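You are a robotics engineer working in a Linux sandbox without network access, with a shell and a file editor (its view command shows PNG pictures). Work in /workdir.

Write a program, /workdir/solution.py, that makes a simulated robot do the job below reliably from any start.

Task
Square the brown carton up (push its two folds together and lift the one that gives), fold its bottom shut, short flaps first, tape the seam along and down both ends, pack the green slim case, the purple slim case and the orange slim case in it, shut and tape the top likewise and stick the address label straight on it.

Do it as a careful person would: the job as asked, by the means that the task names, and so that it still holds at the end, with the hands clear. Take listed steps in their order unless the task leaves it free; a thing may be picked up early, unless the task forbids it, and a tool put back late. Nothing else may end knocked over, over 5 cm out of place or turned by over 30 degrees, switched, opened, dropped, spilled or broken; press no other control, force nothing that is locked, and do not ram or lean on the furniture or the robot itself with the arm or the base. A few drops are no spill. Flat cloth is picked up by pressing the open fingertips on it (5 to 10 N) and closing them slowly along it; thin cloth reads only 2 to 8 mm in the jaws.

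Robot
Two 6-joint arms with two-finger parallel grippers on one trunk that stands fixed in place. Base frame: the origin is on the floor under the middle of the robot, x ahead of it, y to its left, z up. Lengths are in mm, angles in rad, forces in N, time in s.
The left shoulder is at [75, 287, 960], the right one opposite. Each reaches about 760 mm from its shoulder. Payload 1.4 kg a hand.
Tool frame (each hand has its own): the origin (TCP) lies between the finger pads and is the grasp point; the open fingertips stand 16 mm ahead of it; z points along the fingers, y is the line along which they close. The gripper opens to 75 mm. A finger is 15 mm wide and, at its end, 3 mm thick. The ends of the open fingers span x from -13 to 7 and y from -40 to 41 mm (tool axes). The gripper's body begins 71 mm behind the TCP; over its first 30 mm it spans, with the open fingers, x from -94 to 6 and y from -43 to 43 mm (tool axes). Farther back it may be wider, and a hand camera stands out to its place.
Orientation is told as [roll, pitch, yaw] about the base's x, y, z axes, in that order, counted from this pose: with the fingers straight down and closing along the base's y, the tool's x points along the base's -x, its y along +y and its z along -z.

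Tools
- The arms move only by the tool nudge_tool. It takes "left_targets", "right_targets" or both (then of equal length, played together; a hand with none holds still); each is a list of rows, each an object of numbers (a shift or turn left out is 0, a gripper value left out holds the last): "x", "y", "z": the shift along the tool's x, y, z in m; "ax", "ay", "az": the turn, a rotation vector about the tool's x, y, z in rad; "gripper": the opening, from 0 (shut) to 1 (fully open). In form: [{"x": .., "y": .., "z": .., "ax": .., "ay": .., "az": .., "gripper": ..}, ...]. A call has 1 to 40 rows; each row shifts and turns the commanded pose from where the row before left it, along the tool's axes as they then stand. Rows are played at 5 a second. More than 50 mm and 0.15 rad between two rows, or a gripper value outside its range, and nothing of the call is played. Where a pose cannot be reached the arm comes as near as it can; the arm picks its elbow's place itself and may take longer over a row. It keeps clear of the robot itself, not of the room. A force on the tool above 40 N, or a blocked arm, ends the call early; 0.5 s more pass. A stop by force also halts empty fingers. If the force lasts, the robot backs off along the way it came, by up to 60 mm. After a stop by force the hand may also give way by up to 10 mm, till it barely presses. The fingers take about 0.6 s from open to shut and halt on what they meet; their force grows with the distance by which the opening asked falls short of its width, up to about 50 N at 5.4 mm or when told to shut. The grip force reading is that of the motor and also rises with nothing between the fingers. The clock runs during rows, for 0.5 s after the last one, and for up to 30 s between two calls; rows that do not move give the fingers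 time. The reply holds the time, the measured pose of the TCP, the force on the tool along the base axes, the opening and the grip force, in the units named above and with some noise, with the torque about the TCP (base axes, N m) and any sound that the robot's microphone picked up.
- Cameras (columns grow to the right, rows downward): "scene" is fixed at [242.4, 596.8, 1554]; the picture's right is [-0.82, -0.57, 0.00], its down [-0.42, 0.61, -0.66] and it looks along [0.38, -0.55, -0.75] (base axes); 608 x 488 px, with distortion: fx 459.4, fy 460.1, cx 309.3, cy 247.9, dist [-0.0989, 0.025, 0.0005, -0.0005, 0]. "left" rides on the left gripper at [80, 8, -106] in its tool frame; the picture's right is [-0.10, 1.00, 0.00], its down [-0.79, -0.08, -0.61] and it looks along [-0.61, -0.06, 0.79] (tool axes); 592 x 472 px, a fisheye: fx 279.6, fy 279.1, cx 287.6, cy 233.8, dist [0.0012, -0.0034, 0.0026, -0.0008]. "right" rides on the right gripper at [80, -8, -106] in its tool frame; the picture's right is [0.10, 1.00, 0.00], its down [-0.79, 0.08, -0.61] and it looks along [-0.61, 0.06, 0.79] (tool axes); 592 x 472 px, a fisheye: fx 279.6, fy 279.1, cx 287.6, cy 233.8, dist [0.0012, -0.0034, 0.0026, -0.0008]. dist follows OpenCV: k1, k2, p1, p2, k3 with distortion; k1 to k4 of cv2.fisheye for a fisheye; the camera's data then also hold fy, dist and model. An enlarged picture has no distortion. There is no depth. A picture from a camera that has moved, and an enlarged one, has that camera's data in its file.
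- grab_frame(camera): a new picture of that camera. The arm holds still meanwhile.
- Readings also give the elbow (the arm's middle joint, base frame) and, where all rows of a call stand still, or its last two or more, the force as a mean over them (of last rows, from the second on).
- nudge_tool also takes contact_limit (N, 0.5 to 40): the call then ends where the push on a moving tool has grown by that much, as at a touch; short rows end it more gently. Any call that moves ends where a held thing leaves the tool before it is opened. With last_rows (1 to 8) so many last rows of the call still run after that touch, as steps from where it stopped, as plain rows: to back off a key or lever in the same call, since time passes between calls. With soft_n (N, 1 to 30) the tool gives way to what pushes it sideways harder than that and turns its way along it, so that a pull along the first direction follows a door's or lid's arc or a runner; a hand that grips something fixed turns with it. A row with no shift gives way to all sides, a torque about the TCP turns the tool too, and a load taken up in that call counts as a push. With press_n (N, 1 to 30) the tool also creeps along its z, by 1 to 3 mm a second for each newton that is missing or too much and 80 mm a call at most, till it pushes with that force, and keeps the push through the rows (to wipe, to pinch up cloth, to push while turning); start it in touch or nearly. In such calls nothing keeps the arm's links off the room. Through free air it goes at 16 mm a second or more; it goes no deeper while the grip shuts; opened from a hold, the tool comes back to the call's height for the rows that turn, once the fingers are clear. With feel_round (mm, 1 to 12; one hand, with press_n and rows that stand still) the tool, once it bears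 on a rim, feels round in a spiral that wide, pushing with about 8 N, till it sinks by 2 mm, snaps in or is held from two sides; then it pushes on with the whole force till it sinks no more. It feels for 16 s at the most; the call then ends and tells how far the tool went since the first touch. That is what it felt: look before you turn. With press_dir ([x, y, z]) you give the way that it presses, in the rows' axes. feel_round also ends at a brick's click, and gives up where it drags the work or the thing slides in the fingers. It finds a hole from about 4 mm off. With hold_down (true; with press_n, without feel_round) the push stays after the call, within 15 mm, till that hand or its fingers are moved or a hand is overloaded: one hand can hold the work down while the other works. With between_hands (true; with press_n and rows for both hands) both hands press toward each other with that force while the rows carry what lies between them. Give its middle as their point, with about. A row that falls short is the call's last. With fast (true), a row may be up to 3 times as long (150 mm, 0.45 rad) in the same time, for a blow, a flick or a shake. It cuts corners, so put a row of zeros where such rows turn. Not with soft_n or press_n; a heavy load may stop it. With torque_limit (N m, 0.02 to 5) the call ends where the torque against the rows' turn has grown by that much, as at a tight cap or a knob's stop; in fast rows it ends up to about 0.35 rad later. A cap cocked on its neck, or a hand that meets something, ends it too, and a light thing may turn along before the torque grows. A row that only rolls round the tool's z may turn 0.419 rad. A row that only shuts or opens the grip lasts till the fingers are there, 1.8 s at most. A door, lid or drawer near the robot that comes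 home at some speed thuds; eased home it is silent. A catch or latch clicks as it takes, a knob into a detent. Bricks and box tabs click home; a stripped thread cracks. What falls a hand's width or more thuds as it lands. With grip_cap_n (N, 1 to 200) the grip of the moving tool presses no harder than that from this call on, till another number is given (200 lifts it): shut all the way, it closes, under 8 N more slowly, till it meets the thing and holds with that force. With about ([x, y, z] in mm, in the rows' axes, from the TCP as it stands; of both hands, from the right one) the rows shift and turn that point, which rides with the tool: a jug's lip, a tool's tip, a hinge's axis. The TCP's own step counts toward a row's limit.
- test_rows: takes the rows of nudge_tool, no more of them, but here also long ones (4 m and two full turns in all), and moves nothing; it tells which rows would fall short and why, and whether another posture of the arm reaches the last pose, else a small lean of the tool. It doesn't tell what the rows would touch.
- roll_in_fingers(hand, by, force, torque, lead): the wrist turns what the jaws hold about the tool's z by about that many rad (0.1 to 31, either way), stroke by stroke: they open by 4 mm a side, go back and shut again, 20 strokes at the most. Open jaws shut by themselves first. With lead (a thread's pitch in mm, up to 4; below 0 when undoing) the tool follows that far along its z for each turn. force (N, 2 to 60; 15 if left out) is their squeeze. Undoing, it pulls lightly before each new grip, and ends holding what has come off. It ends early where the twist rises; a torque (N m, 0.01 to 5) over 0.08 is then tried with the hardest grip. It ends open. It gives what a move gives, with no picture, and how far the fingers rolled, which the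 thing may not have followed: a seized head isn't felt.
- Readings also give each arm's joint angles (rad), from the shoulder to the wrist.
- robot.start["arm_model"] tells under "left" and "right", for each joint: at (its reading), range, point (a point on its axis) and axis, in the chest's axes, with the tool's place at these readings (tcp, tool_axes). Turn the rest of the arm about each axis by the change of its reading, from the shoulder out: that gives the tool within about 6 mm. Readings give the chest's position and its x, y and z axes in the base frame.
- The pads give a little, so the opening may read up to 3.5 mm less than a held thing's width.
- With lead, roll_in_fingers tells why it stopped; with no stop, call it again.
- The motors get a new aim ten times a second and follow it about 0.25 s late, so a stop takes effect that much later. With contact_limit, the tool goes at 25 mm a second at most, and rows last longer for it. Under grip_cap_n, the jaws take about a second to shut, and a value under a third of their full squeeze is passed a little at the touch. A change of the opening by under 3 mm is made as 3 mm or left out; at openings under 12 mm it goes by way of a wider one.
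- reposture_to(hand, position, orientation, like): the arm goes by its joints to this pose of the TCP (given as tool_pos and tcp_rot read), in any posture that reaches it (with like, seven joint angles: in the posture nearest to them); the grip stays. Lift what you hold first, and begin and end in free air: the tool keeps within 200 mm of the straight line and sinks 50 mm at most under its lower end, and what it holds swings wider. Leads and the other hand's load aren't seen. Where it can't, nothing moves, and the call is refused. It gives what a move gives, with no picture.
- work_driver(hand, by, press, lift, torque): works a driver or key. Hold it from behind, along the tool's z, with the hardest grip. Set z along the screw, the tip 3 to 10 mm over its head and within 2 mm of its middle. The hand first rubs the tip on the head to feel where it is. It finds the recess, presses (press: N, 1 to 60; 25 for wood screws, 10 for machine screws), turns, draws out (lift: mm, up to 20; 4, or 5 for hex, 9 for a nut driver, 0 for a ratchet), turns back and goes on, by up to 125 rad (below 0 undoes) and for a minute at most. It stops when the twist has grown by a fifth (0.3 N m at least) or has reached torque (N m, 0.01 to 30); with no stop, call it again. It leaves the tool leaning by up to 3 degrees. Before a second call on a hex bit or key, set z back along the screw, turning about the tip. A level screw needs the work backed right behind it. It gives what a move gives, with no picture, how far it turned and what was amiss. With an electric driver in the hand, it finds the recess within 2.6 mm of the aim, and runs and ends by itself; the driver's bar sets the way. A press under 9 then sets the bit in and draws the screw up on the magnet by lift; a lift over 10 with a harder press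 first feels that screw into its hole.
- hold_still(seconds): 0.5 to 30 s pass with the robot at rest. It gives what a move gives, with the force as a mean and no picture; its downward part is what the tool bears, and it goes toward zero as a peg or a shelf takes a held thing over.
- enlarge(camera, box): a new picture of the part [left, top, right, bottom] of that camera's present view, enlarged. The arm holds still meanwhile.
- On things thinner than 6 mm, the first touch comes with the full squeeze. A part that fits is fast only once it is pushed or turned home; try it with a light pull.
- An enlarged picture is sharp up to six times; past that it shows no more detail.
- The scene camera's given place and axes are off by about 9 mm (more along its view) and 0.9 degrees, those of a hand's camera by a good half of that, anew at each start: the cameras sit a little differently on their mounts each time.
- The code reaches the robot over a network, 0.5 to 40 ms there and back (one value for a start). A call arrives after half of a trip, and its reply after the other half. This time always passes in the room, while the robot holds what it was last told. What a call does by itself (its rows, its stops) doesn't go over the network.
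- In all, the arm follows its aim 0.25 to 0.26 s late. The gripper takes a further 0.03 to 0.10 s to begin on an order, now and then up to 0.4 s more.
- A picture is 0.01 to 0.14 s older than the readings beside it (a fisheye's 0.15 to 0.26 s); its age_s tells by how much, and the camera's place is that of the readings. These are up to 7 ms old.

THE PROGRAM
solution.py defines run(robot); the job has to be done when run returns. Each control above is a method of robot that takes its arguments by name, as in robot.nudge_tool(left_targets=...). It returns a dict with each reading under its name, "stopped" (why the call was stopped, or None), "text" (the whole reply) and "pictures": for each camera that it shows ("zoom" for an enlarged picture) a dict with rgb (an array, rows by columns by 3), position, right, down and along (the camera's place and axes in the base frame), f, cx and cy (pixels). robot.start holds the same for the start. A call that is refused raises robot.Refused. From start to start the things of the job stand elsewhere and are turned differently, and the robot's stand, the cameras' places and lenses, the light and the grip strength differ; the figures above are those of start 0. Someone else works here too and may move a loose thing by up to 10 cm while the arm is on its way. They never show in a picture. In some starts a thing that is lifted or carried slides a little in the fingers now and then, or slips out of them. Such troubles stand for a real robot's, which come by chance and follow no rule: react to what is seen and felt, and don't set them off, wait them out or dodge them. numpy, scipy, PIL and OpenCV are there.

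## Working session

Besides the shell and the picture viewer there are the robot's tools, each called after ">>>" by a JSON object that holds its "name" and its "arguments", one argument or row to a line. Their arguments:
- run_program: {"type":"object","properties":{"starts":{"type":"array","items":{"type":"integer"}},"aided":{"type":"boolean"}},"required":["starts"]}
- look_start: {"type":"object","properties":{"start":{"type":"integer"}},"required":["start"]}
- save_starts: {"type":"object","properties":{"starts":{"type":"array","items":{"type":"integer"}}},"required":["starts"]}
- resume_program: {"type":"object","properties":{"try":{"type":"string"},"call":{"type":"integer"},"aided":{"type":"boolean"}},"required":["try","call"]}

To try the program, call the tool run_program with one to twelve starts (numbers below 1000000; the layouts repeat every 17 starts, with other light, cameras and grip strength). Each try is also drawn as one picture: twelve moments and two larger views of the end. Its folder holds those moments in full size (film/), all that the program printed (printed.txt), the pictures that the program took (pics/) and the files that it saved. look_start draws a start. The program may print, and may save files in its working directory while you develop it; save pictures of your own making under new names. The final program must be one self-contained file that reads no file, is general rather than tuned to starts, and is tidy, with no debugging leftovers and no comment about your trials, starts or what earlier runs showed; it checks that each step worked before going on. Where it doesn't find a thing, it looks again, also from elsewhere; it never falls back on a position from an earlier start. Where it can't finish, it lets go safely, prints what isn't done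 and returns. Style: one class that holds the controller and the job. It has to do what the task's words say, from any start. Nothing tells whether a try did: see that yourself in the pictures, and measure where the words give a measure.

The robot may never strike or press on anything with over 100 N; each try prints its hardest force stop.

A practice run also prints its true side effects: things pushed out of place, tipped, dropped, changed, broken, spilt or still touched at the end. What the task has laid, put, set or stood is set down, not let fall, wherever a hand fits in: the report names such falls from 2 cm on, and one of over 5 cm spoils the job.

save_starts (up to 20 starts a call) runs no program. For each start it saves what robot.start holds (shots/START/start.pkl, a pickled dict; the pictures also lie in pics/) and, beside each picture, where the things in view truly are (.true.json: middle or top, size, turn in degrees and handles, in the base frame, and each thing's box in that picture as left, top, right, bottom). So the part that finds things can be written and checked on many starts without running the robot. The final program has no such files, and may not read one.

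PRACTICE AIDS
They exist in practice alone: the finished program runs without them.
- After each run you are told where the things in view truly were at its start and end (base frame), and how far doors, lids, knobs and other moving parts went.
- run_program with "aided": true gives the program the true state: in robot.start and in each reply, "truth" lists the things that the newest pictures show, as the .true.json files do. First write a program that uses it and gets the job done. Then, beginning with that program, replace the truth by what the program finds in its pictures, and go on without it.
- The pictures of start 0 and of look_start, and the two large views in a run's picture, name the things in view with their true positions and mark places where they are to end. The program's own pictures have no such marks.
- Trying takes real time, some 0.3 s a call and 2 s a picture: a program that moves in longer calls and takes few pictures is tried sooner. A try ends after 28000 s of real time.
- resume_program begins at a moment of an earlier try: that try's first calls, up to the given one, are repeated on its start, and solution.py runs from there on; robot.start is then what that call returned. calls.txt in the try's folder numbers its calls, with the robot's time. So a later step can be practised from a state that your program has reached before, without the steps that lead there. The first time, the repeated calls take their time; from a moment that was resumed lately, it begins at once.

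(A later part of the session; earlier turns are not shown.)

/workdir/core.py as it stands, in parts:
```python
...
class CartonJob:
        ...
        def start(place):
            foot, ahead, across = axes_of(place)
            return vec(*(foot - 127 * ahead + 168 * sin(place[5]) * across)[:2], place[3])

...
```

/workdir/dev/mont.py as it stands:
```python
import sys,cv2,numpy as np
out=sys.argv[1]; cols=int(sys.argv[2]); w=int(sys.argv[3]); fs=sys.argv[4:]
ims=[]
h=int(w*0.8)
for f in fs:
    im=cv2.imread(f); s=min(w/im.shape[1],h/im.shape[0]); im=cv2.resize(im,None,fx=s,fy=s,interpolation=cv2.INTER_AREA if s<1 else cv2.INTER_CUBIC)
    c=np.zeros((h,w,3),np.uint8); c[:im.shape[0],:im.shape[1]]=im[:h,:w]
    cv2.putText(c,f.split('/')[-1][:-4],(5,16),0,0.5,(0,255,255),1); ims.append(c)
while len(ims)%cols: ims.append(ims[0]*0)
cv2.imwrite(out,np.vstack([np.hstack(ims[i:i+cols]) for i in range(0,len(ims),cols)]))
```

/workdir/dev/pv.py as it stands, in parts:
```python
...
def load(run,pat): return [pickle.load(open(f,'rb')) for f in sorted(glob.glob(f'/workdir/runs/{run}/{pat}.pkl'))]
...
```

```bash
cd /workdir; cat src/8_tape.py src/90_pack.py src/91_label.py
```

```text
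    # ---- Taping ----

    @staticmethod
    def on_handle(place, along, height=0., grip=None, head_first=True):
        """The left hand on the lying gun's handle, with its camera or its back toward the gun's head."""
        origin, ahead, _ = axes_of(place)
        return Aim(origin + along * ahead + UP * (25 + height), leaned(ahead if head_first else -ahead), ZERO, grip=grip)

    def take_gun(self, along, head_first):
        """Grips the lying gun's handle and tells where the gun lay."""

        def find():
            return np.r_[self.find('tape gun', free=('left',))[:2], self.table, self.places['tape gun'][3]]

        place = self.come_to(find, lambda found: {'left': self.on_handle(found, along, 110, 60, head_first)})
        self.go('left', self.on_handle(place, along, 35, 60, head_first))
        self.settle('left', within=2)
        self.go('left', self.on_handle(place, along, 0, 60, head_first), step=12)
        self.settle('left', within=2)
        self.require(self.has_arrived('left'), 'the hand did not get down round the handle of the tape gun')
        self.grip(['left'], 0)
        self.require(17 < self.opening('left') < 27, 'the hand missed the handle of the tape gun')
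        return place

    def slide_gun(self, goal):
        """Slides the gun on the table to another place and heading."""
        for _ in range(3):
            place = self.find('tape gun')
            if length(place[:2] - goal[:2]) < 25 and abs(place[3] - goal[3]) < 10:
                return
            place = self.take_gun(20, False)
            goal = np.r_[goal[:2], self.table, goal[3]]
            self.go('left', *(self.on_handle(place + share * (goal - place), 20, 2, head_first=False) for share in (.33, .67, 1)),
                    step=12, swing=4)
            self.settle('left', within=4)
            self.let_gun_go(goal)
        raise RuntimeError('the tape gun could not be slid into place')

    def let_gun_go(self, place):
        self.places['tape gun'], self.held['left'] = place, None
        self.aim_here('left')
        self.grip(['left'], 60)
        self.go('left', shifted(self.aim['left'], 110 * UP))
        self.park('left')

    def gun_rest(self):
        """Where the gun lies between uses, turned so that the left hand can take it head first."""
        return vec(self.work[0] + 10, 335, self.table, 100)

    def turn_gun(self):
        self.slide_gun(self.gun_rest())

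    def fetch_gun(self):
        place = self.take_gun(46, True)
        self.held['left'], self.roller_at, self.aside = 'tape gun', ROLLER, 0.
        self.go('left', self.on_handle(place, 46, 130), step=15)

    def lay_gun_down(self):
        place = self.gun_rest()
        self.go('left', self.on_handle(place, 46, 150), by_joints=True)
        self.go('left', self.on_handle(place, 46, 25), step=15)
        self.held['left'] = None
        self.go('left', self.on_handle(place, 46, 0), step=6)
        self.let_gun_go(place)

    def check_gun(self):
        """Sees by its hub how the gun sits in the fingers, and so where its roller is."""
        shot = dict(self.look('left'), screens=[])
        p, R = forward('left', self.joints('left'))
        slid, quality = fit([shot], 'red', lambda *slid: [(HUB + slid) @ R.T + p], ZERO, (4, 2, 4), 70)
        self.require(quality > .8 and (abs(slid) < (25, 10, 9)).all(), 'the tape gun slipped in the fingers')
        aim, self.roller_at = self.aim['left'], ROLLER + slid * (1, 0, 1.5)
        self.aim['left'] = shifted(aim, aim.R @ (self.roller_at - aim.at), at=self.roller_at)

    def roller(self, along, high, lean=0., aside=0.):
        """The gun's roller at this place over the seam, its handle leaning ahead by `lean`."""
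        middle, u, v = self.box()
        x = -UP * cos(lean) - u * sin(lean)
        return Aim(middle + along * u + (self.aside + aside) * v + UP * (52.5 + high),
                   np.column_stack([x, cross(-v, x), -v]), self.roller_at)

    def roll(self, aim, normal, force):
        """Rolls on to the aim, pressing on the face with this outward normal, while the right hand holds against it.

        Tells whether tape was heard to unroll.
        """
        here, drag, heard = self.point('left'), self.push('left'), len(self.sounds)
        self.require(abs((here - aim.p) @ normal) < 22, 'the roller lost the carton')
        drag = .9 * (drag - normal * (drag @ normal))
        self.aim['left'] = shifted(self.aim['left'], normal * ((here - self.aim['left'].p) @ normal))
        self.move(shifted(aim, normal * ((here - aim.p) @ normal), force=drag * min(1, 4 / length(drag)) - force * normal),
                  self.braced(.8 * force * normal), step=8, swing=3.5)
        return any('rip' in sound for sound in self.sounds[heard:])

    def lay(self, normal, force, *stations):
        """Rolls through the stations; where the tape stays silent, goes back and tries a little to either side."""
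        last = 0
        for self.aside in self.aside + vec(0, 9, -9):
            since = self.roller(*stations[last]).p
            for i in range(last, len(stations)):
                if self.roll(self.roller(*stations[i]), normal, force):
                    last, since = i, self.point('left')
                elif length(cross(self.point('left') - since, normal)) > 30:
                    break
            else:
                return
            for station in stations[i], stations[max(last - 1, 0)]:
                self.roll(self.roller(*station), normal, 1.5)
            last = max(last - 1, 0)
        raise RuntimeError('the tape did not take')

    def braced(self, against=ZERO):
        return shifted(self.aim['right'], force=self.aim['right'].force * UP + against * (1, 1, 0))

    def on_carton(self, hand):
        """The hand's point along the seam, across it and over the top."""
        middle, u, v = self.box()
        return (self.point(hand) - middle - 52.5 * UP) @ np.column_stack([u, v, UP])

    def tape_near_end(self):
        """Sets the roller on the near end and rolls it up to the edge."""
        u = self.box()[1]
        self.go('left', self.roller(-120, 70, aside=200), by_joints=True)
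        self.check_gun()
        self.go('left', self.roller(-155, 40, aside=70), self.roller(-155, -20), self.roller(-150, -53))
        self.settle('left', within=2.5)
        self.touch({'left': self.roller(-132, -53)}, u, 3, 34)
        self.lay(-u, 7, (-125, -53), (-125, -35), (-125, -16))
        self.roll(self.roller(-125, -14), -u, 1)

    def tape_seam(self):
        """Rolls along the seam; the right hand makes way once the tape holds the flaps."""
        _, u, v = self.box()
        self.move([self.roller(-125, 40), self.roller(-90, 40), self.roller(-90, 22)], self.braced(), step=10)
        self.check_gun()
        self.settle('left', within=3)
        self.go('left', self.roller(-90, 6), step=6)
        self.roll(self.roller(-90, 12), UP, 4)
        self.lay(UP, 9, (-90, 12), (-74, 12), (-58, 12))
        self.lift_off('right', by=40 * UP - 130 * v + 15 * u)
        self.lay(UP, 9, *((along, 12) for along in range(-50, 31, 20)), (50, 12, 10), (65, 12, 26), (78, 12, 42), (88, 12, 52))
        self.hook()

    def hook(self):
        """Sets both fingers of the right hand over the near edge, as a stop for the carton."""

        def over_edge(height, grip):
            middle, u, _ = self.box()
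            return self.roomiest('right', [Aim(middle - 113.5 * u + (52.5 + height) * UP, leaned(-u, -pitch * u),
                                               HEEL + 24 * SKID, grip=grip) for pitch in range(0, 30, 5)], .1)

        self.go('right', shifted(over_edge(60, 0), -70 * self.box()[2]), over_edge(60, 0), rest=2)
        self.places['carton'] = (self.places['carton'] + self.find_carton(SHUT, cameras=('right',))) / 2
        self.go('right', over_edge(40, 64), over_edge(15, 64), step=12)
        self.touch({'right': over_edge(10, 64)}, -UP, 6, 34)

    def tape_far_end(self):
        """Rolls over the far edge and down that end, where leaning the gun back cuts the tape."""
        u = self.box()[1]
        self.check_gun()
        for along in range(96, 140, 5):
            if self.on_carton('left')[2] > 0:
                self.roll(self.roller(along, 12, 52), UP, 9)
        self.go('left', self.roller(142, -36, 52), step=6)
        self.settle('left', within=3)
        self.touch({'left': self.roller(132, -36, 52)}, -u, 3, 34)
        for self.aside in self.aside + vec(0, 9, -9):
            if any(self.roll(self.roller(125, high, 52), u, 8) for high in range(-36, -3, 4) if self.on_carton('left')[2] < -15):
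                break
            self.roll(self.roller(125, -36, 52), u, 2)
        self.lay(u, 8, *((125, high, 52) for high in (-30, -40, -50, -62)))
        for lean in (45, 38, 30):
            self.roll(self.roller(125, -62, lean), u, 5)

    def leave_far_end(self):
        v = self.box()[2]
        self.move([self.roller(160, -55, 40), self.roller(175, 30, 5)], self.braced())
        self.lift_off('right', by=80 * UP - 60 * v)
        self.park('right')
        self.go('left', self.roller(0, 70), self.roller(-100, 70, aside=150))

    def check_tape(self):
        """Looks at the seam and at both ends, and tells whether all of them are taped."""
        self.find_carton(SHUT)
        middle, u, v = self.box()
        top, shots = middle + 52.5 * UP, [self.look('scene')]
        for hand in HANDS:
            out = SIDE[hand] * (u + .5 * v)
            aim = Aim(top + SIDE[hand] * (130 * u + 100 * v) + 20 * UP, leaned(out, 10 * SIDE[hand] * v))
            self.go(hand, shifted(aim, 60 * UP), by_joints=True)
            self.go(hand, aim, rest=2)
            shots.append(self.look(hand))
            self.retreat(hand)
            self.park(hand)
        return all(len(face) > 1 and face.min() > .12 for face in tape_shown(shots, top, u, v))

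    def seal(self):
        """Folds the upper flaps shut and tapes them, from whatever state they are in."""
        self.turn_gun()
        left, right = self.find_carton(OPEN, (60, 60, 0, 0), (88, 88, 47, 47), SHUT)[7:]
        if min(left, right) > 75 and self.check_tape():
            return
        if max(left, right) < 25:
            self.bring(self.work)
            self.fold_short_flaps()
        self.bring(self.work)
        self.fold_last_flap()
        self.hold_seam()
        self.fetch_gun()
        self.tape_near_end()
        self.tape_seam()
        self.tape_far_end()
        self.leave_far_end()
        self.lay_gun_down()
        self.require(self.check_tape(), 'the tape has a gap')

    # ---- Turning the carton over and packing it ----

    def turn_over(self):
        """Pinches the long walls under the carton's centre of weight and lifts, so that it swings onto its bottom."""
        pinched = self.pinched
        first = self.come_to(lambda: self.find_carton(SHUT)[[0, 1, 3]], lambda found: pinched(found, -16, 200, 55))
        last = self.packing
        self.together(pinched(first, -16, 102, 30), pinched(first, -16, 102, 10))
        self.settle(*HANDS, within=2.5)
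        self.together(pinched(first, -16, 102, 0, 2), pinched(first, -16, 102, 0, 9), step=5)
        self.require(abs(length(self.point('left') - self.point('right')) - 180) < 12, 'the fingertips missed the walls')
        for height in (130, 160, 190):
            self.together(pinched(first, -16, height, 0, 9), step=8, rest=2)
            self.require(length(self.point('left') - self.point('right')) > 168, 'the fingertips slid off the walls')
        self.together(pinched((first + last) / 2, -22, 190, 0, 9), pinched(last, -30, 180, 0, 9), step=8, swing=3, rest=4)
        self.together(*(pinched(last, along, height, 0, 9) for along, height in ((-30, 135), (-8, 112), (16, 84))), step=6)
        self.together(pinched(last, 16, 86, 0, 1), pinched(last, 16, 95, 35), pinched(last, 0, 210, 60), step=15)
        self.park(*HANDS)
        self.places['carton'] = vec(*last[:2], self.table + 52.3, last[2], 90, 0, 0, 0, 0)

    def tape_is_up(self):
        middle, u, v = self.box()
        seam = tape_shown([self.look('scene')], np.r_[middle[:2], self.table + 189], u, v)[1]
        return len(seam) > 3 and np.median(seam) > .4

    def set_upright(self):
        """Turns the carton onto its taped bottom, from whichever side it stands or lies on."""
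        if not self.lies_open(90):
            self.places['carton'][[2, 4]] = self.table + 136.5, 0
            self.find_carton(SHUT)
            if self.tape_is_up():
                self.turn_over()
        if self.lies_open(90):
            self.stand_up()
        self.places['carton'][[2, 4]] = self.table + 52.3, 90
        self.find_carton(OPEN)
        self.require(not self.tape_is_up(), 'the carton did not turn over')

    def on_case(self, place, height=0., grip=None, along=22, least=0):
        """The right hand on a lying case, leaned toward its shoulder no more than it has to be."""
        middle, ahead, _ = axes_of(place)
        middle[2] = self.table + 16 + height
        back = unit((60 - middle[0], -300 - middle[1], 0))
        ahead *= np.sign(ahead @ (.6 * back - Y))
        return self.roomiest('right', [Aim(middle + along * ahead, leaned(ahead, lean * back), TIP, grip=grip)
                                       for lean in range(least, 46, 2)], .05)

    def is_at_hand(self, place):
        """Whether the upright hand reaches a case here, clear of the carton and of the label's feeder."""
        aim = self.on_case(place, 0, 68)
        return not (aim.R[2, 2] > -cos(7) or self.meets('right', aim, self.places['carton'], (-122, -97, -99), (122, 97, 145))
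                    or self.meets('right', aim, self.places['address label'], (-63, -65, 0), (99, 65, 86)))

    def draw_case(self, name):
        """Draws a case toward the right shoulder by one fingertip."""

        def on_top(place, height=0.):
            return self.on_case(place, 22 + height, 0, 0, 16)

        place = self.come_to(lambda: self.find(name), lambda found: {'right': on_top(found, 90)})
        back = vec(60 - place[0], -300 - place[1], 0, 0)
        self.go('right', on_top(place, 12))
        self.settle('right', within=3)
        self.touch({'right': on_top(place, 2)}, -UP, 5)
        self.places[name] = place + unit(back) * np.clip(length(back) - 470, 45, 90)
        goal = on_top(self.places[name], self.point('right')[2] - self.table - 38)
        self.go('right', shifted(goal, force=2 * unit(back)[:3] - 5 * UP), step=8)
        self.lift_off('right', by=100 * UP)
        self.park('right')

    def in_carton(self, aside, height, grip=None):
        """The right hand's fingertips at this height over the table, its body clear of the carton's flaps."""
        middle, u, v = self.box()
        pitch, ahead = (np.interp(height, (70, 120, 170, 220), column) for column in ((-2, 3, 13, 20), (-7, -2, 8, 8)))
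        middle[2] = self.table + height
        lean = np.interp(aside, (-36, -10, 10, 38), (12, 0, 0, -7))
        return self.roomiest('right', [Aim(middle + ahead * u + aside * v, leaned(-u, lean * v - (pitch + more) * u), grip=grip)
                                       for more in range(0, 16, 2)], .03)

    def take_case(self, name):
        for _ in range(4):
            if self.is_at_hand(self.find(name)):
                break
            self.draw_case(name)
        place = self.come_to(lambda: self.find(name), lambda found: {'right': self.on_case(found, 110, 68)})
        self.require(self.is_at_hand(place), f'the {name} lies out of reach')
        self.go('right', self.on_case(place, 35, 68))
        self.settle('right', within=2)
        self.go('right', self.on_case(place, 0, 68), step=12)
        self.settle('right', within=2.5)
        self.require(self.has_arrived('right'), f'the hand did not get down round the {name}')
        self.grip(['right'], 0, 25)
        self.require(45 < self.opening('right') < 58, f'the hand missed the {name}')
        self.held['right'] = name
        self.go('right', self.on_case(place, 30), self.on_case(place, 90), step=15)

    def put_case_back(self, name):
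        place = self.places[name]
        self.go('right', self.on_case(place, 120), by_joints=True)
        self.go('right', self.on_case(place, 25), self.on_case(place, -2), step=10)
        self.grip(['right'], 68)
        self.go('right', self.on_case(place, 110))

    def put_case(self, name, aside):
        """Lowers the held case to the carton's floor and lets it go."""
        _, u, v = self.box()
        self.go('right', shifted(self.in_carton(0, 255), -200 * v - 40 * u), by_joints=True)
        earlier = self.places['carton']
        if (abs(self.find_carton(cameras=('scene', 'left')) - earlier)[:4] < (8, 8, 1, 3)).all():
            self.places['carton'] = earlier
        self.go('right', *(self.in_carton(aside, height) for height in (255, 220, 170, 120, 80)), step=15)
        self.settle('right', within=1.5)
        for nudge in (0, 5, -5, 10, -10):
            self.go('right', self.in_carton(aside + nudge, 55), self.in_carton(aside + nudge, 21), step=6)
            if self.point('right')[2] < self.table + 38:
                break
        self.require(self.point('right')[2] < self.table + 38, f'the {name} did not reach the floor')
        self.held['right'] = None
        self.aim_here('right')
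        self.grip(['right'], 62 if len(self.packed) < 2 else 56)
        self.leave_carton()

    def leave_carton(self):
        """Takes the right hand up out of the carton, if it is in it."""
        along, aside, _ = self.on_carton('right')
        heights = [height for height in (62, 120, 170, 220) if self.table + height > self.point('right')[2]]
        if abs(along) < 100 and abs(aside) < 75 and heights:
            self.go('right', *(self.in_carton(aside, height, None if self.held['right'] or height < 100 else 0)
                               for height in heights), step=14)

    def look_inside(self):
        """Notes which cases lie on the carton's floor, and how far to the left of its middle."""
        self.go('right', self.in_carton(0, 255, 0), by_joints=True)
        self.go('right', self.in_carton(0, 225), rest=2)
        shot, (middle, u, v) = self.look('right'), self.box()
        floor, self.packed = self.table + 7, {}
        starts = [np.r_[(middle + 15 * u + aside * v)[:2], floor, self.places['carton'][3]] for aside in (-55, 0, 55)]
        for name in CASES:
            place, quality = max((fit([shot], THINGS[name][0], case_shape, start, (8, 8, 5, 4), 130) for start in starts),
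                                 key=lambda found: found[1])
            if quality > .5 and abs((place[:3] - middle) @ v) < 75:
                self.require(place[2] < floor + 22, f'the {name} does not lie on the floor of the carton')
                self.packed[name] = (place[:3] - middle) @ v
        return sorted(self.packed.values())

    def spread_cases(self, aside):
        """Opens the fingers between the two packed cases, so that the third one fits there."""
        self.go('right', *(self.in_carton(aside, height, 0) for height in (170, 120, 55)))
        self.settle('right', within=2)
        self.go('right', self.in_carton(aside, 19), step=8)
        self.require(self.point('right')[2] < self.table + 34, 'the fingers found no gap between the cases')
        self.go('right', *(self.in_carton(0, 21, opening) for opening in (20, 35, 48, 56)), rest=4)
        self.grip(['right'], 45)
        self.leave_carton()

    def pack(self):
        """Lays a case along each long wall and the third one between them."""
        self.bring(self.packing)
        self.find('address label')
        for _ in range(7):
            taken = self.look_inside()
            if len(taken) == 3:
                return self.park('right')
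            if len(taken) == 2 and taken[1] - taken[0] < 111:
                self.spread_cases(np.mean(taken))
                continue
            name = next(name for name in CASES if name not in self.packed)
            self.park('right')
            self.take_case(name)
            self.put_case(name, np.mean(taken) if len(taken) == 2 else -36 if taken and taken[0] > 0 else 38)
        raise RuntimeError('the cases did not all go in')

    # ---- Labelling ----

    @staticmethod
    def pinch(p, ahead, pitch, grip=None):
        """The right hand's fingertips at p, one above the other, pointing ahead and down by `pitch`."""
        z, x = ahead * cos(pitch) - UP * sin(pitch), cross(ahead, UP)
        return Aim(p, np.column_stack([x, cross(z, x), z]), grip=grip)

    def at_feeder(self, back, up, pitch=20, grip=None):
        """The right hand at the end of the label that stands out from its feeder."""
        middle, ahead, _ = axes_of(self.places['address label'])
        middle[2] = self.table + 75 + up
        return self.pinch(middle - (42 + back) * ahead, ahead, pitch, grip)

    def on_label(self, along, aside, height):
        middle, u, v = self.box()
        return Aim(middle + along * u + (43 + aside) * v + (52.5 + height) * UP, leaned(v, 15 * v - 8 * u), grip=0)

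    def take_label(self):
        """Pinches the label's free end and peels it off."""
        self.come_to(lambda: self.find('address label'), lambda _: {'right': self.at_feeder(40, 60, 45, 30)})
        self.go('right', self.at_feeder(35, 8, 25))
        self.settle('right', within=2)
        self.go('right', self.at_feeder(0, 0), step=10)
        self.settle('right', within=2)
        self.grip(['right'], 0)
        self.held['right'] = 'address label'
        self.go('right', *(self.at_feeder(*stage) for stage in ((0, 12), (5, 40, 25), (15, 80, 30), (25, 130, 30))), step=8)

    def put_label_back(self):
        self.go('right', self.at_feeder(0, 130, 30), by_joints=True)
        self.go('right', self.at_feeder(0, 50, 25), self.at_feeder(0, 4), step=8)
        self.grip(['right'], 20)
        self.go('right', self.at_feeder(40, 4), self.at_feeder(40, 130, 45), step=10)

    def lay_label(self):
        """Sees how the label sits in the fingers, and lays it along the seam on the left flap, far end first."""
        aside = along = twist = 0.

        def over_place(back, height, grip=None):
            middle, u, v = self.box()
            aim = self.pinch(middle - (42 + back) * u + 43 * v + (52.5 + height) * UP, u, 30, grip)
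            return aim._replace(R=aim.R @ turn(Y, -twist), at=TIP + (aside, 0, along))

        self.find_carton(SHUT, cameras=('scene', 'left'))
        self.go('right', shifted(over_place(0, 115), -130 * self.box()[2]), over_place(0, 95))
        self.find_carton(cameras=('scene', 'left'))
        p, R = forward('right', self.joints('right'))
        (aside, along, twist), quality = fit([self.look('scene')], 'white', lambda *sits: [held_label(*sits) @ R.T + p],
                                             ZERO, (4, 4, 3), 110)
        if quality < .5:
            self.held['right'] = None
            raise RuntimeError('the label is not in the fingers')
        self.go('right', over_place(-12, 80))
        self.settle('right', within=1.5)
        self.go('right', over_place(-14, 58), over_place(-4, 35), over_place(0, 14), step=8)
        self.go('left', self.on_label(35, 30, 70), by_joints=True)
        self.touch({'left': self.on_label(35, 0, 10)}, -UP, 6)
        self.go('right', over_place(0, 19, 14), rest=4)
        self.held['right'], self.labelled = None, True
        self.go('right', over_place(15, 16), over_place(40, 16), step=6)
        self.go('right', over_place(50, 60), shifted(over_place(30, 120), -120 * self.box()[2]))
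        self.lift_off('left')
        self.park('right')

    def press_label(self):
        """Presses the label down all over, from its middle line outward."""
        self.go('left', self.on_label(35, 0, 60), by_joints=True)
        self.touch({'left': self.on_label(35, 0, 10)}, -UP, 6)
        top = self.on_carton('left')[2]
        self.lift_off('left', by=15 * UP)
        for aside, way in (0, -1), (-26, 1), (26, -1):
            dabs = [self.on_label(way * along, aside, top) for along in (-45, -22, 0, 22, 45)]
            self.go('left', *(shifted(dab, up * UP, force=-force * UP) for dab in dabs
                              for up, force in ((12, 0), (0, 0), (0, 7), (0, 7), (0, 0), (12, 0))), step=12)
        self.retreat('left')
        self.park('left')

    def label_is_on(self):
        """Looks whether the label lies on the carton's top, in line with its edges."""
        carton = self.find_carton(SHUT)
        middle, u, v = self.box()
        start = np.r_[middle + 43 * v - 22.5 * UP, carton[3]]
        place, quality = fit(self.looks(), 'white', label_shape, start, (10, 10, 0, 3), 130)
        return quality > .6 and abs(place[3] - carton[3]) < 8 and (abs((place[:3] - middle) @ np.c_[u, v]) < (56, 54)).all()

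    def label(self):
        if not self.labelled:
            self.take_label()
            self.lay_label()
        self.press_label()
        self.require(self.label_is_on(), 'the label does not lie straight on the carton')
```

```bash
cd /workdir; dev/T 100_start0 104 126; echo; dev/T 100_start1/ 1 1 2>/dev/null; awk '/^#/{n=substr($1,2)+0} n>=78&&n<=93' runs/100_start1/trace.txt | cut -c1-140
```

```text
#105 come_to l p[289,194,947] e[0,-2,0] r[0,0,0] F[0,0,1] g44 m0.47
#105 come_to r p[300,-47,945] e[-3,2,-2] r[0,1,1] F[0,-1,0] g44 m0.47
follow#108 tube [456,95,734,3,0,-5,0,1] q [0.98] l [0.02] TRUE [464,87,853,4] B l0 r0 f0 b0 sq96 T l0 r-0 f-0 b0
#109 stand_up l p[293,157,898] e[-1,0,-4] r[1,1,0] F[-2,1,3] g44 m0.13
#109 stand_up r p[301,-12,899] e[-2,1,-3] r[0,1,0] F[0,-1,1] g44 m0.13
#113 stand_up l p[324,157,899] e[-1,-1,-3] r[0,1,-1] F[-2,1,2] g44 m0.13
#113 stand_up r p[337,-8,905] e[3,4,3] r[1,0,0] F[-2,-1,1] g44 m0.13
#114 grip_flaps l p[327,163,900] e[2,4,-2] r[1,0,0] F[-4,0,3] g3 m0.13
#114 grip_flaps r p[343,-15,905] e[9,-4,3] r[0,-1,-1] F[-4,-1,1] g3 m0.13
#115 stand_up l p[353,160,1023] e[-2,1,-3] r[0,1,1] F[0,0,1] g3 m0.38
#115 stand_up r p[365,-16,1025] e[6,-4,-1] r[0,-1,-2] F[-1,0,1] g3 m0.27
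#116 stand_up l p[351,161,1023] e[-3,2,-3] r[-1,1,1] F[0,0,1] g16 m0.38
#117 stand_up l p[354,159,1028] e[0,0,2] r[0,0,0] F[2,0,-1] g16 m0.36
#118 grip_flaps l p[355,161,1032] e[0,3,6] r[-1,-1,1] F[3,-1,-2] g3 m0.36
#119 stand_up r p[363,-17,1025] e[4,-4,-1] r[0,0,-1] F[-1,1,0] g16 m0.27
#120 stand_up r p[359,-12,1022] e[0,0,-4] r[-1,1,0] F[-1,0,1] g16 m0.46
#121 grip_flaps r p[360,-16,1025] e[1,-3,-1] r[0,0,-1] F[-1,0,0] g3 m0.46
#122 stand_up l p[480,156,1015] e[13,6,21] r[-1,-5,2] F[0,-1,-4] g3 m0.59
#122 stand_up r p[497,-19,1016] e[12,1,22] r[2,-4,-2] F[0,0,-4] g3 m0.43
==   #123>> right hand out of reach, approached as far as the arm can: row 1 (row 1: the arm can't take that pose from this posture; short by 0.0 mm a
#125 stand_up l p[483,151,994] e[0,0,0] r[0,0,0] F[0,0,0] g40 m0.62
#125 stand_up r p[507,-18,1003] e[0,0,0] r[0,0,0] F[0,0,0] g40 m0.40
== ERR #125 an arm could not reach its place ['stand_up:1053', 'grip:707', 'move:31', 'move:687'] TRUE [464,65,876,7] B l0 r0 f-1 b-1 sq86 T l0 r-0 f-
#126 let_go l p[483,151,994] e[0,0,0] r[0,0,0] F[0,0,0] g52 m0.62
#126 let_go r p[507,-18,1003] e[0,0,0] r[0,0,0] F[0,0,0] g52 m0.40

#81 t145 come_to:865<square:962<g:138<set_up:1061 l p[454,347,804] e[9,2,-3] r[1,-2,0] F[-1,0,1] g0 m0.46
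#81 t145 come_to:865<square:962<g:138<set_up:1061 r p[447,-69,817] e[2,3,1] r[0,-1,0] F[0,0,0] g19 m0.67
spot flat carton [440,139,738,0] d[-13,10,1] q0.94
#85 t148 square:964<g:138<set_up:1061 l p[440,346,746] e[0,-1,-1] r[0,0,0] F[0,0,0] g0 m0.64
#85 t148 square:964<g:138<set_up:1061 r p[437,-72,772] e[-3,-2,17] r[-1,1,-1] F[1,3,-7] g19 m0.82
#86 t149 settle:722<square:965<g:138<set_up:1061 r p[437,-72,772] e[-3,-2,17] r[-1,1,-1] F[1,3,-7] g19 m0.82
#87 t150 settle:722<square:965<g:138<set_up:1061 r p[437,-72,772] e[-3,-3,16] r[-1,1,-1] F[1,3,-6] g19 m0.82
#88 t150 settle:722<square:965<g:138<set_up:1061 r p[437,-73,771] e[-3,-3,16] r[-1,0,0] F[1,3,-6] g19 m0.82
#89 t152 settle:722<square:965<g:138<set_up:1061 r p[437,-73,771] e[-3,-3,16] r[-1,0,0] F[1,3,-6] g19 m0.82
#90 t153 touch:738<square:966<g:138<set_up:1061 l p[440,347,737] e[1,0,4] r[0,0,0] F[0,0,-1] g0 m0.68
#90 t153 touch:738<square:966<g:138<set_up:1061 r p[436,-73,771] e[-3,-3,30] r[-1,0,0] F[2,5,-12] g19 m0.82
#91 t154 touch:743<square:966<g:138<set_up:1061 l p[439,346,737] e[0,-1,1] r[0,0,0] F[0,0,-3] g0 m0.67
#91 t154 touch:743<square:966<g:138<set_up:1061 r p[434,-67,772] e[-5,2,0] r[0,-1,2] F[1,-1,-3] g19 m0.81
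#92 t155 square:968<g:138<set_up:1061 l p[441,324,737] e[1,-8,0] r[-2,0,0] F[0,-2,-2] g0 m0.69
#92 t155 square:968<g:138<set_up:1061 r p[431,-43,769] e[-9,13,-3] r[0,0,1] F[1,1,-1] g19 m0.81
== ERR #92 the fingertips missed the folds ['square:971'] TRUE [452,119,747,-1] B l0 r-0 f0 b0 sq2 T l0 r-0 f0 b
#93 t157 let_go:1699<g:138<attempt:1728 l p[441,316,741] e[0,-8,3] r[-3,0,1] F[0,1,-1] g12 m0.70
#93 t157 let_go:1699<g:138<attempt:1728 r p[427,-40,762] e[-4,2,-6] r[-1,0,0] F[0,-2,3] g31 m0.77
```

```bash
cd /workdir; ls runs/100_start1/ | tr '\n' ' ' | cut -c1-900; python3 dev/mont.py dev/a.png 3 520 runs/100_start1/p084_scene.png runs/100_start1/p083_right.png runs/100_start1/p082_left.png; cat dev/t1.py; dev/py dev/t1.py
```

```text
calls.txt ck138.pk ck183.pk ck228.pk ck231.pk ck55.pk ck97.pk core_used.py film film.png log.txt p056_left.pkl p056_left.png p057_right.pkl p057_right.png p058_scene.pkl p058_scene.png p059_left.pkl p059_left.png p060_right.pkl p060_right.png p061_scene.pkl p061_scene.png p062_left.pkl p062_left.png p063_right.pkl p063_right.png p064_scene.pkl p064_scene.png p066_left.pkl p066_left.png p067_right.pkl p067_right.png p068_scene.pkl p068_scene.png p075_left.pkl p075_left.png p076_right.pkl p076_right.png p077_scene.pkl p077_scene.png p078_left.pkl p078_left.png p079_right.pkl p079_right.png p080_scene.pkl p080_scene.png p082_left.pkl p082_left.png p083_right.pkl p083_right.png p084_scene.pkl p084_scene.png p098_left.pkl p098_left.png p099_right.pkl p099_right.png p100_scene.pkl p100_scene.png p101_left.pkl p101_left.png p102_right.pkl p102_right.png p103_scene.pkl p103_scene.png p105_left.p
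from core import *
import json
I=lambda v:[int(x) for x in v]
for k in range(17):
    T={t['name']:t for f in('scene','left','right') for t in json.load(open(f'/workdir/shots/{k}/pics/000_{f}.true.json'))['things']}
    L=T['address label']; c=vec(*L['centre']); a=turn(UP,L['yaw']+90)
    o=f"{k:2d} L{c[:2].astype(int).tolist()} {L['yaw']+90:.0f} "
    for n in('green','purple','orange'):
        t=T[n+' slim case']; p=vec(*t['centre']); R=turn(UP,t['yaw'])
        ends=[(c+a@vec(-57,s*38,0)-p)@R for s in(1,-1)]
        o+=f"| {n[0]}{p[:2].astype(int).tolist()} {(t['yaw']+180)%180-180:.0f} r{length(p[:2]-(60,-300)):.0f} "
    o+=str(np.round(ends)[:,:2].astype(int).tolist())
    g=T.get('red tape gun'); print(o,'gun',g and (I(g['centre'][:2]),g['yaw']))
 0 L[705, -180] 0 | g[399, -202] -61 r353 | p[501, -175] -90 r458 | o[604, -195] -109 r554 [[64, -24], [-7, -49]] gun None
 1 L[542, -197] -29 | g[240, -240] -87 r190 | p[324, -247] -86 r269 | o[419, -191] -74 r375 [[-28, 103], [26, 49]] gun None
 2 L[542, -159] -17 | g[278, -229] -87 r229 | p[351, -175] -90 r317 | o[428, -169] -99 r391 [[73, -60], [-2, -49]] gun None
 3 L[720, -280] 2 | g[365, -257] -88 r308 | p[467, -264] -88 r409 | o[626, -216] -81 r572 [[-33, -31], [-109, -22]] gun None
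 4 L[605, -180] 0 | g[317, -175] -90 r286 | p[401, -175] -90 r363 | o[485, -175] -90 r443 [[-33, 63], [43, 63]] gun None
 5 L[595, -196] 34 | g[329, -151] -91 r308 | p[409, -195] -92 r364 | o[487, -153] -88 r452 [[45, 38], [109, 78]] gun None
 6 L[666, -165] -25 | g[299, -258] -104 r243 | p[405, -214] -85 r356 | o[536, -206] -105 r485 [[-121, 65], [-46, 52]] gun None
 7 L[555, -230] 0 | g[267, -225] -90 r220 | p[351, -225] -90 r301 | o[435, -225] -90 r382 [[-33, 63], [43, 63]] gun None
 8 L[470, 218] 14 | g[320, -18] -43 r384 | p[402, 20] -39 r468 | o[565, 44] -6 r611 [[179, -179], [153, -108]] gun None
 9 L[727, -215] -21 | g[353, -253] -96 r297 | p[445, -263] -79 r387 | o[582, -227] -90 r527 [[-68, 105], [3, 78]] gun None
10 L[625, -260] 7 | g[377, -252] -86 r321 | p[458, -203] -85 r410 | o[538, -222] -88 r484 [[8, 26], [84, 32]] gun None
11 L[655, -180] 0 | g[343, -229] -107 r292 | p[451, -175] -90 r410 | o[535, -175] -90 r491 [[-33, 63], [43, 63]] gun None
12 L[651, -179] 40 | g[318, -255] -93 r262 | p[437, -316] -121 r377 | o[492, -133] -154 r463 [[58, -88], [77, -162]] gun None
13 L[626, -148] 0 | g[343, -290] -83 r283 | p[433, -161] -79 r398 | o[541, -141] -85 r507 [[-28, 31], [47, 24]] gun None
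14 L[629, -176] 18 | g[363, -171] -96 r329 | p[458, -237] -85 r403 | o[533, -243] -90 r476 [[-86, 30], [-13, 54]] gun ([525, 419], 17.0)
15 L[625, -177] -24 | g[306, -162] -98 r282 | p[440, -188] -172 r396 | o[641, 48] -72 r677 [[143, -102], [199, -153]] gun None
16 L[655, -230] 0 | g[367, -225] -90 r316 | p[451, -225] -90 r398 | o[535, -225] -90 r481 [[-33, 63], [43, 63]] gun None
```

View /workdir/dev/a.png

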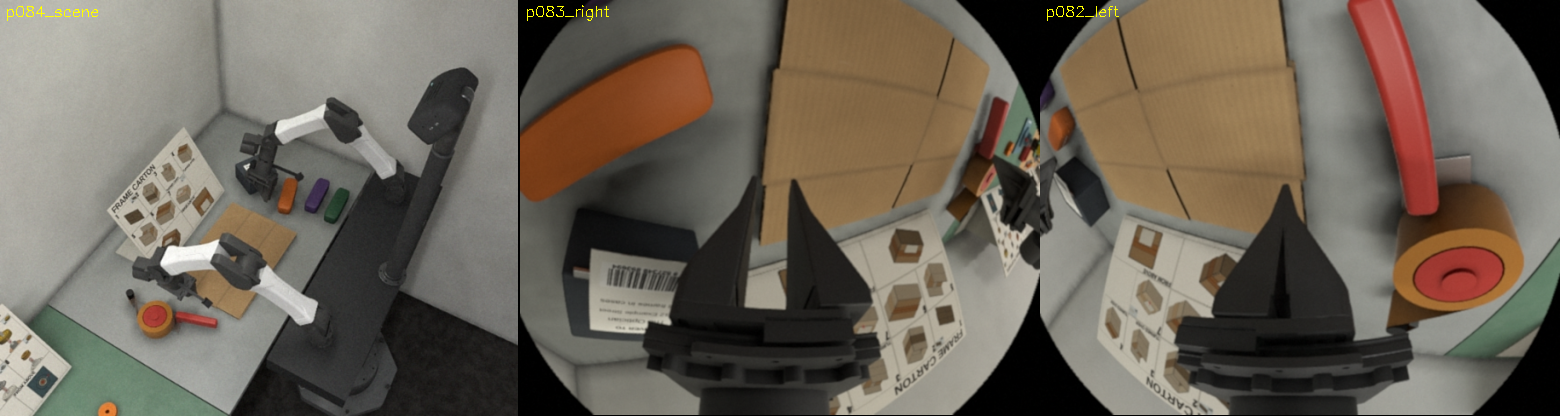

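```bash
cd /workdir; for k in 5 10 7 13 3; do echo "--- $k"; sed 's/  */ /g' runs/100_start$k/log.txt | grep -v "^CK.*let_go" | sed -E 's/ B l.*//; s/, approached as far as the arm can//; s/.move:31., .move:[0-9]*.//' | cut -c1-190 | head -32; done; ls -l --time-style=full-iso runs/100_start5/core_used.py runs/100_start5/log.txt runs/100_start3/core_used.py runs/100_start3/log.txt| cut -c30-
```

```text
--- 5
CK 55 calibrate TRUE [478,157,747,-8]
CK 130 set_up TRUE [415,60,876,5]
 #314>> left hand out of reach: row 1 (row 1: joint 4, 5 at its end (1 is at the shoulder); short by 7.0 mm and 0.07 rad)
ERR #315 an arm could not reach its place ['tape_near_end:1335', 'go:700', ] TRUE [410,64,876,22]
 #317>> left hand out of reach: row 9 (row 9: joint 4 at its end (1 is at the shoulder); short by 18.0 mm and 0.052 rad)
ERR #318 an arm could not reach its place ['let_go:1704', 'go:700', ] TRUE [406,64,876,22]
 #323>> left hand out of reach: row 4 (row 4: the arm can't take that pose from this posture; short by 25.0 mm and 0.122 rad)
ERR #324 an arm could not reach its place ['lay_gun_down:1270', 'go:700', ] TRUE [406,63,876,22]
ERR #356 the hand did not get down round the handle of the tape gun ['slide_gun:1241', 'take_gun:1230'] TRUE [406,63,876,22]
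 #358>> left hand out of reach: row 10 (row 10: joint 4 at its end (1 is at the shoulder); short by 9.0 mm and 0.0 rad)
ERR #359 an arm could not reach its place ['let_go:1709', 'retreat:859', ] TRUE [406,63,876,22]
CK 579 seal TRUE [394,44,876,22]
CK 612 set_upright TRUE [394,42,792,-4]
 #695>> the right forearm leant on something, up to 6 N
 #696>> the right forearm leant on something, up to 5 N
 #707>> the right forearm leant on something, up to 5 N
ERR #762 the orange case does not lie on the floor of the carton ['look_inside:1568'] TRUE [400,50,792,-2]
CK 778 pack TRUE [400,50,792,-2]
CK 1026 seal TRUE [394,60,792,23]
follow#1080 standing_shape None q [0.67] l [0.02] TRUE [394,60,792,23]
follow#1085 standing_shape None q [0.67] l [0.03] TRUE [394,60,792,23]
follow#1090 standing_shape None q [0.68] l [0.0] TRUE [394,60,792,23]
ERR #1090 the carton is not as it should be ['label_is_on:1679', 'find_carton:1124', 'follow:887'] TRUE [394,60,792,23]
follow#1112 standing_shape None q [0.65] l [0.02] TRUE [394,60,792,23]
follow#1117 standing_shape None q [0.67] l [0.02] TRUE [394,60,792,23]
follow#1122 standing_shape None q [0.67] l [0.0] TRUE [394,60,792,23]
ERR #1122 the carton is not as it should be ['label_is_on:1679', 'find_carton:1124', 'follow:887'] TRUE [394,60,792,23]
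follow#1144 standing_shape None q [0.66] l [0.02] TRUE [394,60,792,23]
follow#1149 standing_shape None q [0.67] l [0.03] TRUE [394,60,792,23]
follow#1154 standing_shape None q [0.67] l [0.0] TRUE [394,60,792,23]
ERR #1154 the carton is not as it should be ['label_is_on:1679', 'find_carton:1124', 'follow:887'] TRUE [394,60,792,23]
follow#1176 standing_shape None q [0.66] l [0.02] TRUE [394,60,792,23]
--- 10
CK 55 calibrate TRUE [472,89,747,-23]
CK 128 set_up TRUE [430,68,876,7]
 #314>> left hand out of reach: row 1 (row 1: joint 5 at its end (1 is at the shoulder); short by 8.0 mm and 0.07 rad)
ERR #315 an arm could not reach its place ['tape_near_end:1335', 'go:700', ] TRUE [394,64,876,21]
 #317>> left hand out of reach: row 9 (row 9: joint 4 at its end (1 is at the shoulder); short by 11.0 mm and 0.035 rad)
ERR #318 an arm could not reach its place ['let_go:1704', 'go:700', ] TRUE [391,65,876,22]
 #320>> left hand out of reach: row 4 (row 4: joint 4 at its end (1 is at the shoulder); short by 7.0 mm and 0.035 rad)
ERR #321 an arm could not reach its place ['let_go:1704', 'go:700', ] TRUE [392,65,876,21]
 #326>> left hand out of reach: row 5 (row 5: the arm can't take that pose from this posture; short by 25.0 mm and 0.105 rad)
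ERR #327 an arm could not reach its place ['lay_gun_down:1270', 'go:700', ] TRUE [388,63,876,21]
spot tape gun None q-0.01
spot tape gun None q-0.00
spot tape gun None q-1.00
spot tape gun None q-1.00
ERR #344 the tape gun was not found ['slide_gun:1238', 'find:849'] TRUE [388,63,876,21]
 #346>> left hand out of reach: row 4 (row 4: joint 4 at its end (1 is at the shoulder); short by 27.0 mm and 0.052 rad)
ERR #347 an arm could not reach its place ['let_go:1704', 'go:700', ] TRUE [388,63,876,21]
ERR #479 the roller lost the carton ['tape_far_end:1378', '<genexpr>:1378', '_ro:100', 'roll:1298'] TRUE [373,29,878,19]
CK 660 seal TRUE [375,60,876,25]
CK 691 set_upright TRUE [378,24,792,-3]
 #717>> stopped in row 5 (right hand): the held thing left the tool; the commanded pose is now the measured one
ERR #717 the arms were stopped: stopped in row 5 (right hand): the held thing left the tool; the commanded pose is now the measured one ['take_case:1521', 'go:700', ] TRUE [378,24,792,-3]
spot green case None q-0.00
 #834>> the right wrist leant on something, up to 8 N
 #838>> the right wrist leant on something, up to 8 N
spot green case None q0.47
 #842>> the right wrist leant on something, up to 7 N
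spot green case None q-0.11
spot green case None q0.01
spot green case None q0.28
ERR #856 the green case was not found ['draw_case:1486', 'come_to:866', '<lambda>:1486', 'find:849'] TRUE [381,40,792,9]
follow#869 standing_shape None q [0.8] l [0.02] TRUE [381,40,792,9]
--- 7
CK 55 calibrate TRUE [421,128,747,-5]
CK 128 set_up TRUE [430,67,876,6]
 #302>> left hand out of reach: row 1 (row 1: joint 5 at its end (1 is at the shoulder); short by 7.0 mm and 0.07 rad)
ERR #303 an arm could not reach its place ['tape_near_end:1335', 'go:700', ] TRUE [400,66,876,22]
 #308>> left hand out of reach: row 8 (row 8: the arm can't take that pose from this posture; short by 10.0 mm and 0.07 rad)
ERR #309 an arm could not reach its place ['lay_gun_down:1270', 'go:700', ] TRUE [396,68,876,22]
ERR #341 the hand did not get down round the handle of the tape gun ['slide_gun:1241', 'take_gun:1230'] TRUE [396,68,876,22]
ERR #365 the hand did not get down round the handle of the tape gun ['slide_gun:1241', 'take_gun:1230'] TRUE [396,68,876,22]
ERR #389 the hand did not get down round the handle of the tape gun ['slide_gun:1241', 'take_gun:1230'] TRUE [396,68,876,22]
ERR #413 the hand did not get down round the handle of the tape gun ['slide_gun:1241', 'take_gun:1230'] TRUE [396,68,876,22]
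ERR #437 the hand did not get down round the handle of the tape gun ['slide_gun:1241', 'take_gun:1230'] TRUE [396,68,876,22]
ERR #461 the hand did not get down round the handle of the tape gun ['slide_gun:1241', 'take_gun:1230'] TRUE [396,68,876,22]
ERR #485 the hand did not get down round the handle of the tape gun ['slide_gun:1241', 'take_gun:1230'] TRUE [396,68,876,22]
CK 489 job TRUE [396,68,876,22]
--- 13
CK 55 calibrate TRUE [510,147,747,-12]
CK 128 set_up TRUE [438,54,876,4]
ERR #148 the hand did not get down round the handle of the tape gun ['slide_gun:1241', 'take_gun:1230'] TRUE [438,54,876,4]
ERR #414 the roller lost the carton ['tape_far_end:1378', '<genexpr>:1378', '_ro:100', 'roll:1298'] TRUE [402,51,877,25]
CK 617 seal TRUE [402,52,876,28]
CK 650 set_upright TRUE [393,44,792,-3]
 #675>> stopped in row 7 (right hand): the held thing left the tool; the commanded pose is now the measured one
ERR #675 the arms were stopped: stopped in row 7 (right hand): the held thing left the tool; the commanded pose is now the measured one ['take_case:1521', 'go:700', ] TRUE [393,44,792,-3]
ERR #709 the hand missed the green case ['take_case:1519'] TRUE [393,44,792,-3]
ERR #780 the purple case did not reach the floor ['put_case:1543'] TRUE [390,90,792,-19]
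 #941>> the right forearm leant on something, up to 4 N
ERR #943 the cases did not all go in ['pack:1597'] TRUE [384,70,792,0]
CK 977 job TRUE [384,70,792,0]
--- 3
CK 55 calibrate TRUE [476,52,747,7]
CK 128 set_up TRUE [461,68,876,7]
ERR #289 the tape gun slipped in the fingers ['tape_near_end:1334', '_cg:130', 'check_gun:1281'] TRUE [424,64,876,25]
ERR #351 the tape gun slipped in the fingers ['tape_near_end:1334', '_cg:130', 'check_gun:1281'] TRUE [427,50,876,24]
ERR #515 the roller lost the carton ['tape_far_end:1378', '<genexpr>:1378', '_ro:100', 'roll:1298'] TRUE [406,48,877,27]
ERR #647 the tape gun slipped in the fingers ['tape_far_end:1370', '_cg:130', 'check_gun:1281'] TRUE [425,72,876,27]
CK 687 job TRUE [425,71,876,27]
1 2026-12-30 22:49:17.718847402 +0000 runs/100_start3/core_used.py
4 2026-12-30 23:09:27.022919716 +0000 runs/100_start3/log.txt
1 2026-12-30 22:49:19.706181662 +0000 runs/100_start5/core_used.py
1 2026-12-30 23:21:59.916437065 +0000 runs/100_start5/log.txt
```

```bash
cd /workdir; dev/T 100_start5 308 326; dev/T 100_start7 298 310; grep -n "^ *31[2-4]\b" runs/100_start5/calls.txt | cut -c1-300; python3 - <<'E'
import pickle
d=pickle.load(open('/workdir/shots/5/start.pkl','rb'))
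for j in d['arm_model']['left']['joints'] if 'joints' in d['arm_model']['left'] else d['arm_model']['left'].items(): print(str(j)[:200])
E
```

```text
#310 take_gun l p[390,383,760] e[-1,-1,-1] r[0,0,0] F[0,0,1] g22 m0.53
#311 fetch_gun l p[389,382,889] e[-2,-2,-2] r[-1,0,0] F[0,0,1] g22 m0.53
#312 tape_near_end l p[194,215,986] e[-9,14,-9] r[7,3,3] F[2,-2,-2] g22 m-1.50
    gun [-2.8  0.   4.5] q0.99
==   #314>> left hand out of reach, approached as far as the arm can: row 1 (row 1: joint 4, 5 at its end (1 is at the shoulder); short by 7.0 mm and 
#315 tape_near_end l p[176,160,1166] e[0,0,0] r[0,0,0] F[0,0,-3] g22 m-0.04
== ERR #315 an arm could not reach its place ['tape_near_end:1335', 'go:700', 'move:31', 'move:687'] TRUE [410,64,876,22] B l90 r90 f90 b84 sq90 T l0 
#316 let_go l p[177,160,1168] e[1,0,1] r[0,-1,1] F[1,-4,-2] g22 m-0.04
#316 let_go r p[393,104,942] e[4,4,15] r[2,-2,-1] F[0,1,-2] g12 m0.31
==   #317>> left hand out of reach, approached as far as the arm can: row 9 (row 9: joint 4 at its end (1 is at the shoulder); short by 18.0 mm and 0.
#318 let_go l p[183,199,1268] e[0,0,0] r[0,0,0] F[0,0,-3] g22 m-0.08
== ERR #318 an arm could not reach its place ['let_go:1704', 'go:700', 'move:31', 'move:687'] TRUE [406,64,876,22] B l89 r89 f75 b74 sq90 T l0 r1 f0 b
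#319 let_go l p[180,199,1270] e[-3,0,2] r[0,-2,1] F[2,-3,-2] g22 m-0.08
#319 let_go r p[395,111,960] e[2,6,17] r[2,-2,0] F[0,0,-3] g24 m0.30
#320 let_go l p[181,297,1391] e[-2,-3,-6] r[-10,-19,3] F[1,0,1] g22 m-2.17
#321 retreat r p[394,113,998] e[0,0,2] r[0,0,-1] F[0,0,0] g24 m0.29
#322 park r p[267,-255,1025] e[1,2,3] r[0,-1,-1] F[0,0,-2] g0 m0.38
==   #323>> left hand out of reach, approached as far as the arm can: row 4 (row 4: the arm can't take that pose from this posture; short by 25.0 mm a
#324 lay_gun_down l p[216,230,1358] e[0,0,0] r[0,0,0] F[0,0,-3] g22 m0.05
== ERR #324 an arm could not reach its place ['lay_gun_down:1270', 'go:700', 'move:31', 'move:687'] TRUE [406,63,876,22] B l88 r87 f53 b49 sq90 T l0 r
#325 let_go l p[216,226,1358] e[0,-4,1] r[0,0,-1] F[0,1,0] g22 m0.05
#325 let_go r p[268,-255,1023] e[0,0,-2] r[0,1,-1] F[-1,0,2] g12 m0.37
#326 let_go l p[211,341,1493] e[-4,11,5] r[-15,-29,6] F[7,-1,0] g22 m-2.27
#298 take_gun l p[384,388,759] e[0,0,0] r[0,0,-1] F[0,0,0] g22 m0.46
#299 fetch_gun l p[379,387,886] e[-4,-2,-3] r[0,1,-1] F[0,0,1] g22 m0.46
#300 tape_near_end l p[186,202,982] e[-13,7,-11] r[5,4,4] F[1,0,0] g22 m-1.55
    gun [-2.8  0.   4.1] q0.99
==   #302>> left hand out of reach, approached as far as the arm can: row 1 (row 1: joint 5 at its end (1 is at the shoulder); short by 7.0 mm and 0.0
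#303 tape_near_end l p[179,157,1166] e[0,0,0] r[0,0,0] F[0,0,-3] g22 m0.06
== ERR #303 an arm could not reach its place ['tape_near_end:1335', 'go:700', 'move:31', 'move:687'] TRUE [400,66,876,22] B l90 r90 f90 b85 sq89 T l0 
#304 let_go l p[181,159,1166] e[2,2,1] r[0,0,0] F[1,-3,-1] g22 m0.06
#304 let_go r p[387,95,933] e[4,3,8] r[1,-1,0] F[0,0,-1] g12 m0.32
#305 let_go l p[176,260,1300] e[-3,3,5] r[0,-1,-1] F[3,-4,-2] g22 m-1.86
#306 retreat r p[381,102,998] e[-4,3,4] r[0,0,0] F[0,0,0] g12 m0.31
#307 park r p[267,-257,1027] e[1,0,5] r[0,-1,0] F[1,1,-3] g0 m0.38
==   #308>> left hand out of reach, approached as far as the arm can: row 8 (row 8: the arm can't take that pose from this posture; short by 10.0 mm a
#309 lay_gun_down l p[173,201,1258] e[0,0,0] r[0,0,0] F[0,0,-3] g22 m-1.85
== ERR #309 an arm could not reach its place ['lay_gun_down:1270', 'go:700', 'move:31', 'move:687'] TRUE [396,68,876,22] B l88 r88 f53 b49 sq89 T l0 r
#310 let_go l p[175,200,1262] e[2,0,4] r[-1,-1,1] F[-1,0,-1] g22 m-1.85
#310 let_go r p[268,-259,1024] e[1,0,-2] r[0,1,0] F[-1,0,1] g12 m0.36
312:312 483.3 s nudge_tool
313:313 483.4 s grab_frame
314:314 484.2 s nudge_tool
('at', [0.48468, 0.18064, 0.0, 1.46485, 1.48475, 1.55823, 0.47473])
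('range', [[-2.58309, 3.01942], [-1.53589, 2.05949], [0.0, 0.0], [0.03491, 3.05433], [-1.53589, 1.53589], [0.03491, 3.10669], [-2.05949, 2.05949]])
('point', [[60.0, 300.0, -40.9], [77.7, 290.7, 0.0], [77.7, 290.7, 0.0], [119.7, 268.6, 259.7], [339.8, 152.7, 301.3], [375.5, 133.9, 227.7], [340.7, 151.7, 192.0]])
('axis', [[0.0, 0.0, -1.0], [0.4658, 0.8849, 0.0], [0.0, 0.0, 0.0], [0.4658, 0.8849, 0.0], [0.4658, 0.8849, 0.0], [0.8848, -0.4658, 0.0113], [-0.0042, 0.0164, 0.9999]])
('slides', [False, False, False, False, False, False, False])
('tcp', [297.3, 150.0, 60.8])
('tool_axes', [[-0.9999, 0.0098, -0.0043], [0.0099, 0.9998, -0.0164], [0.0042, -0.0164, -0.9999]])
```

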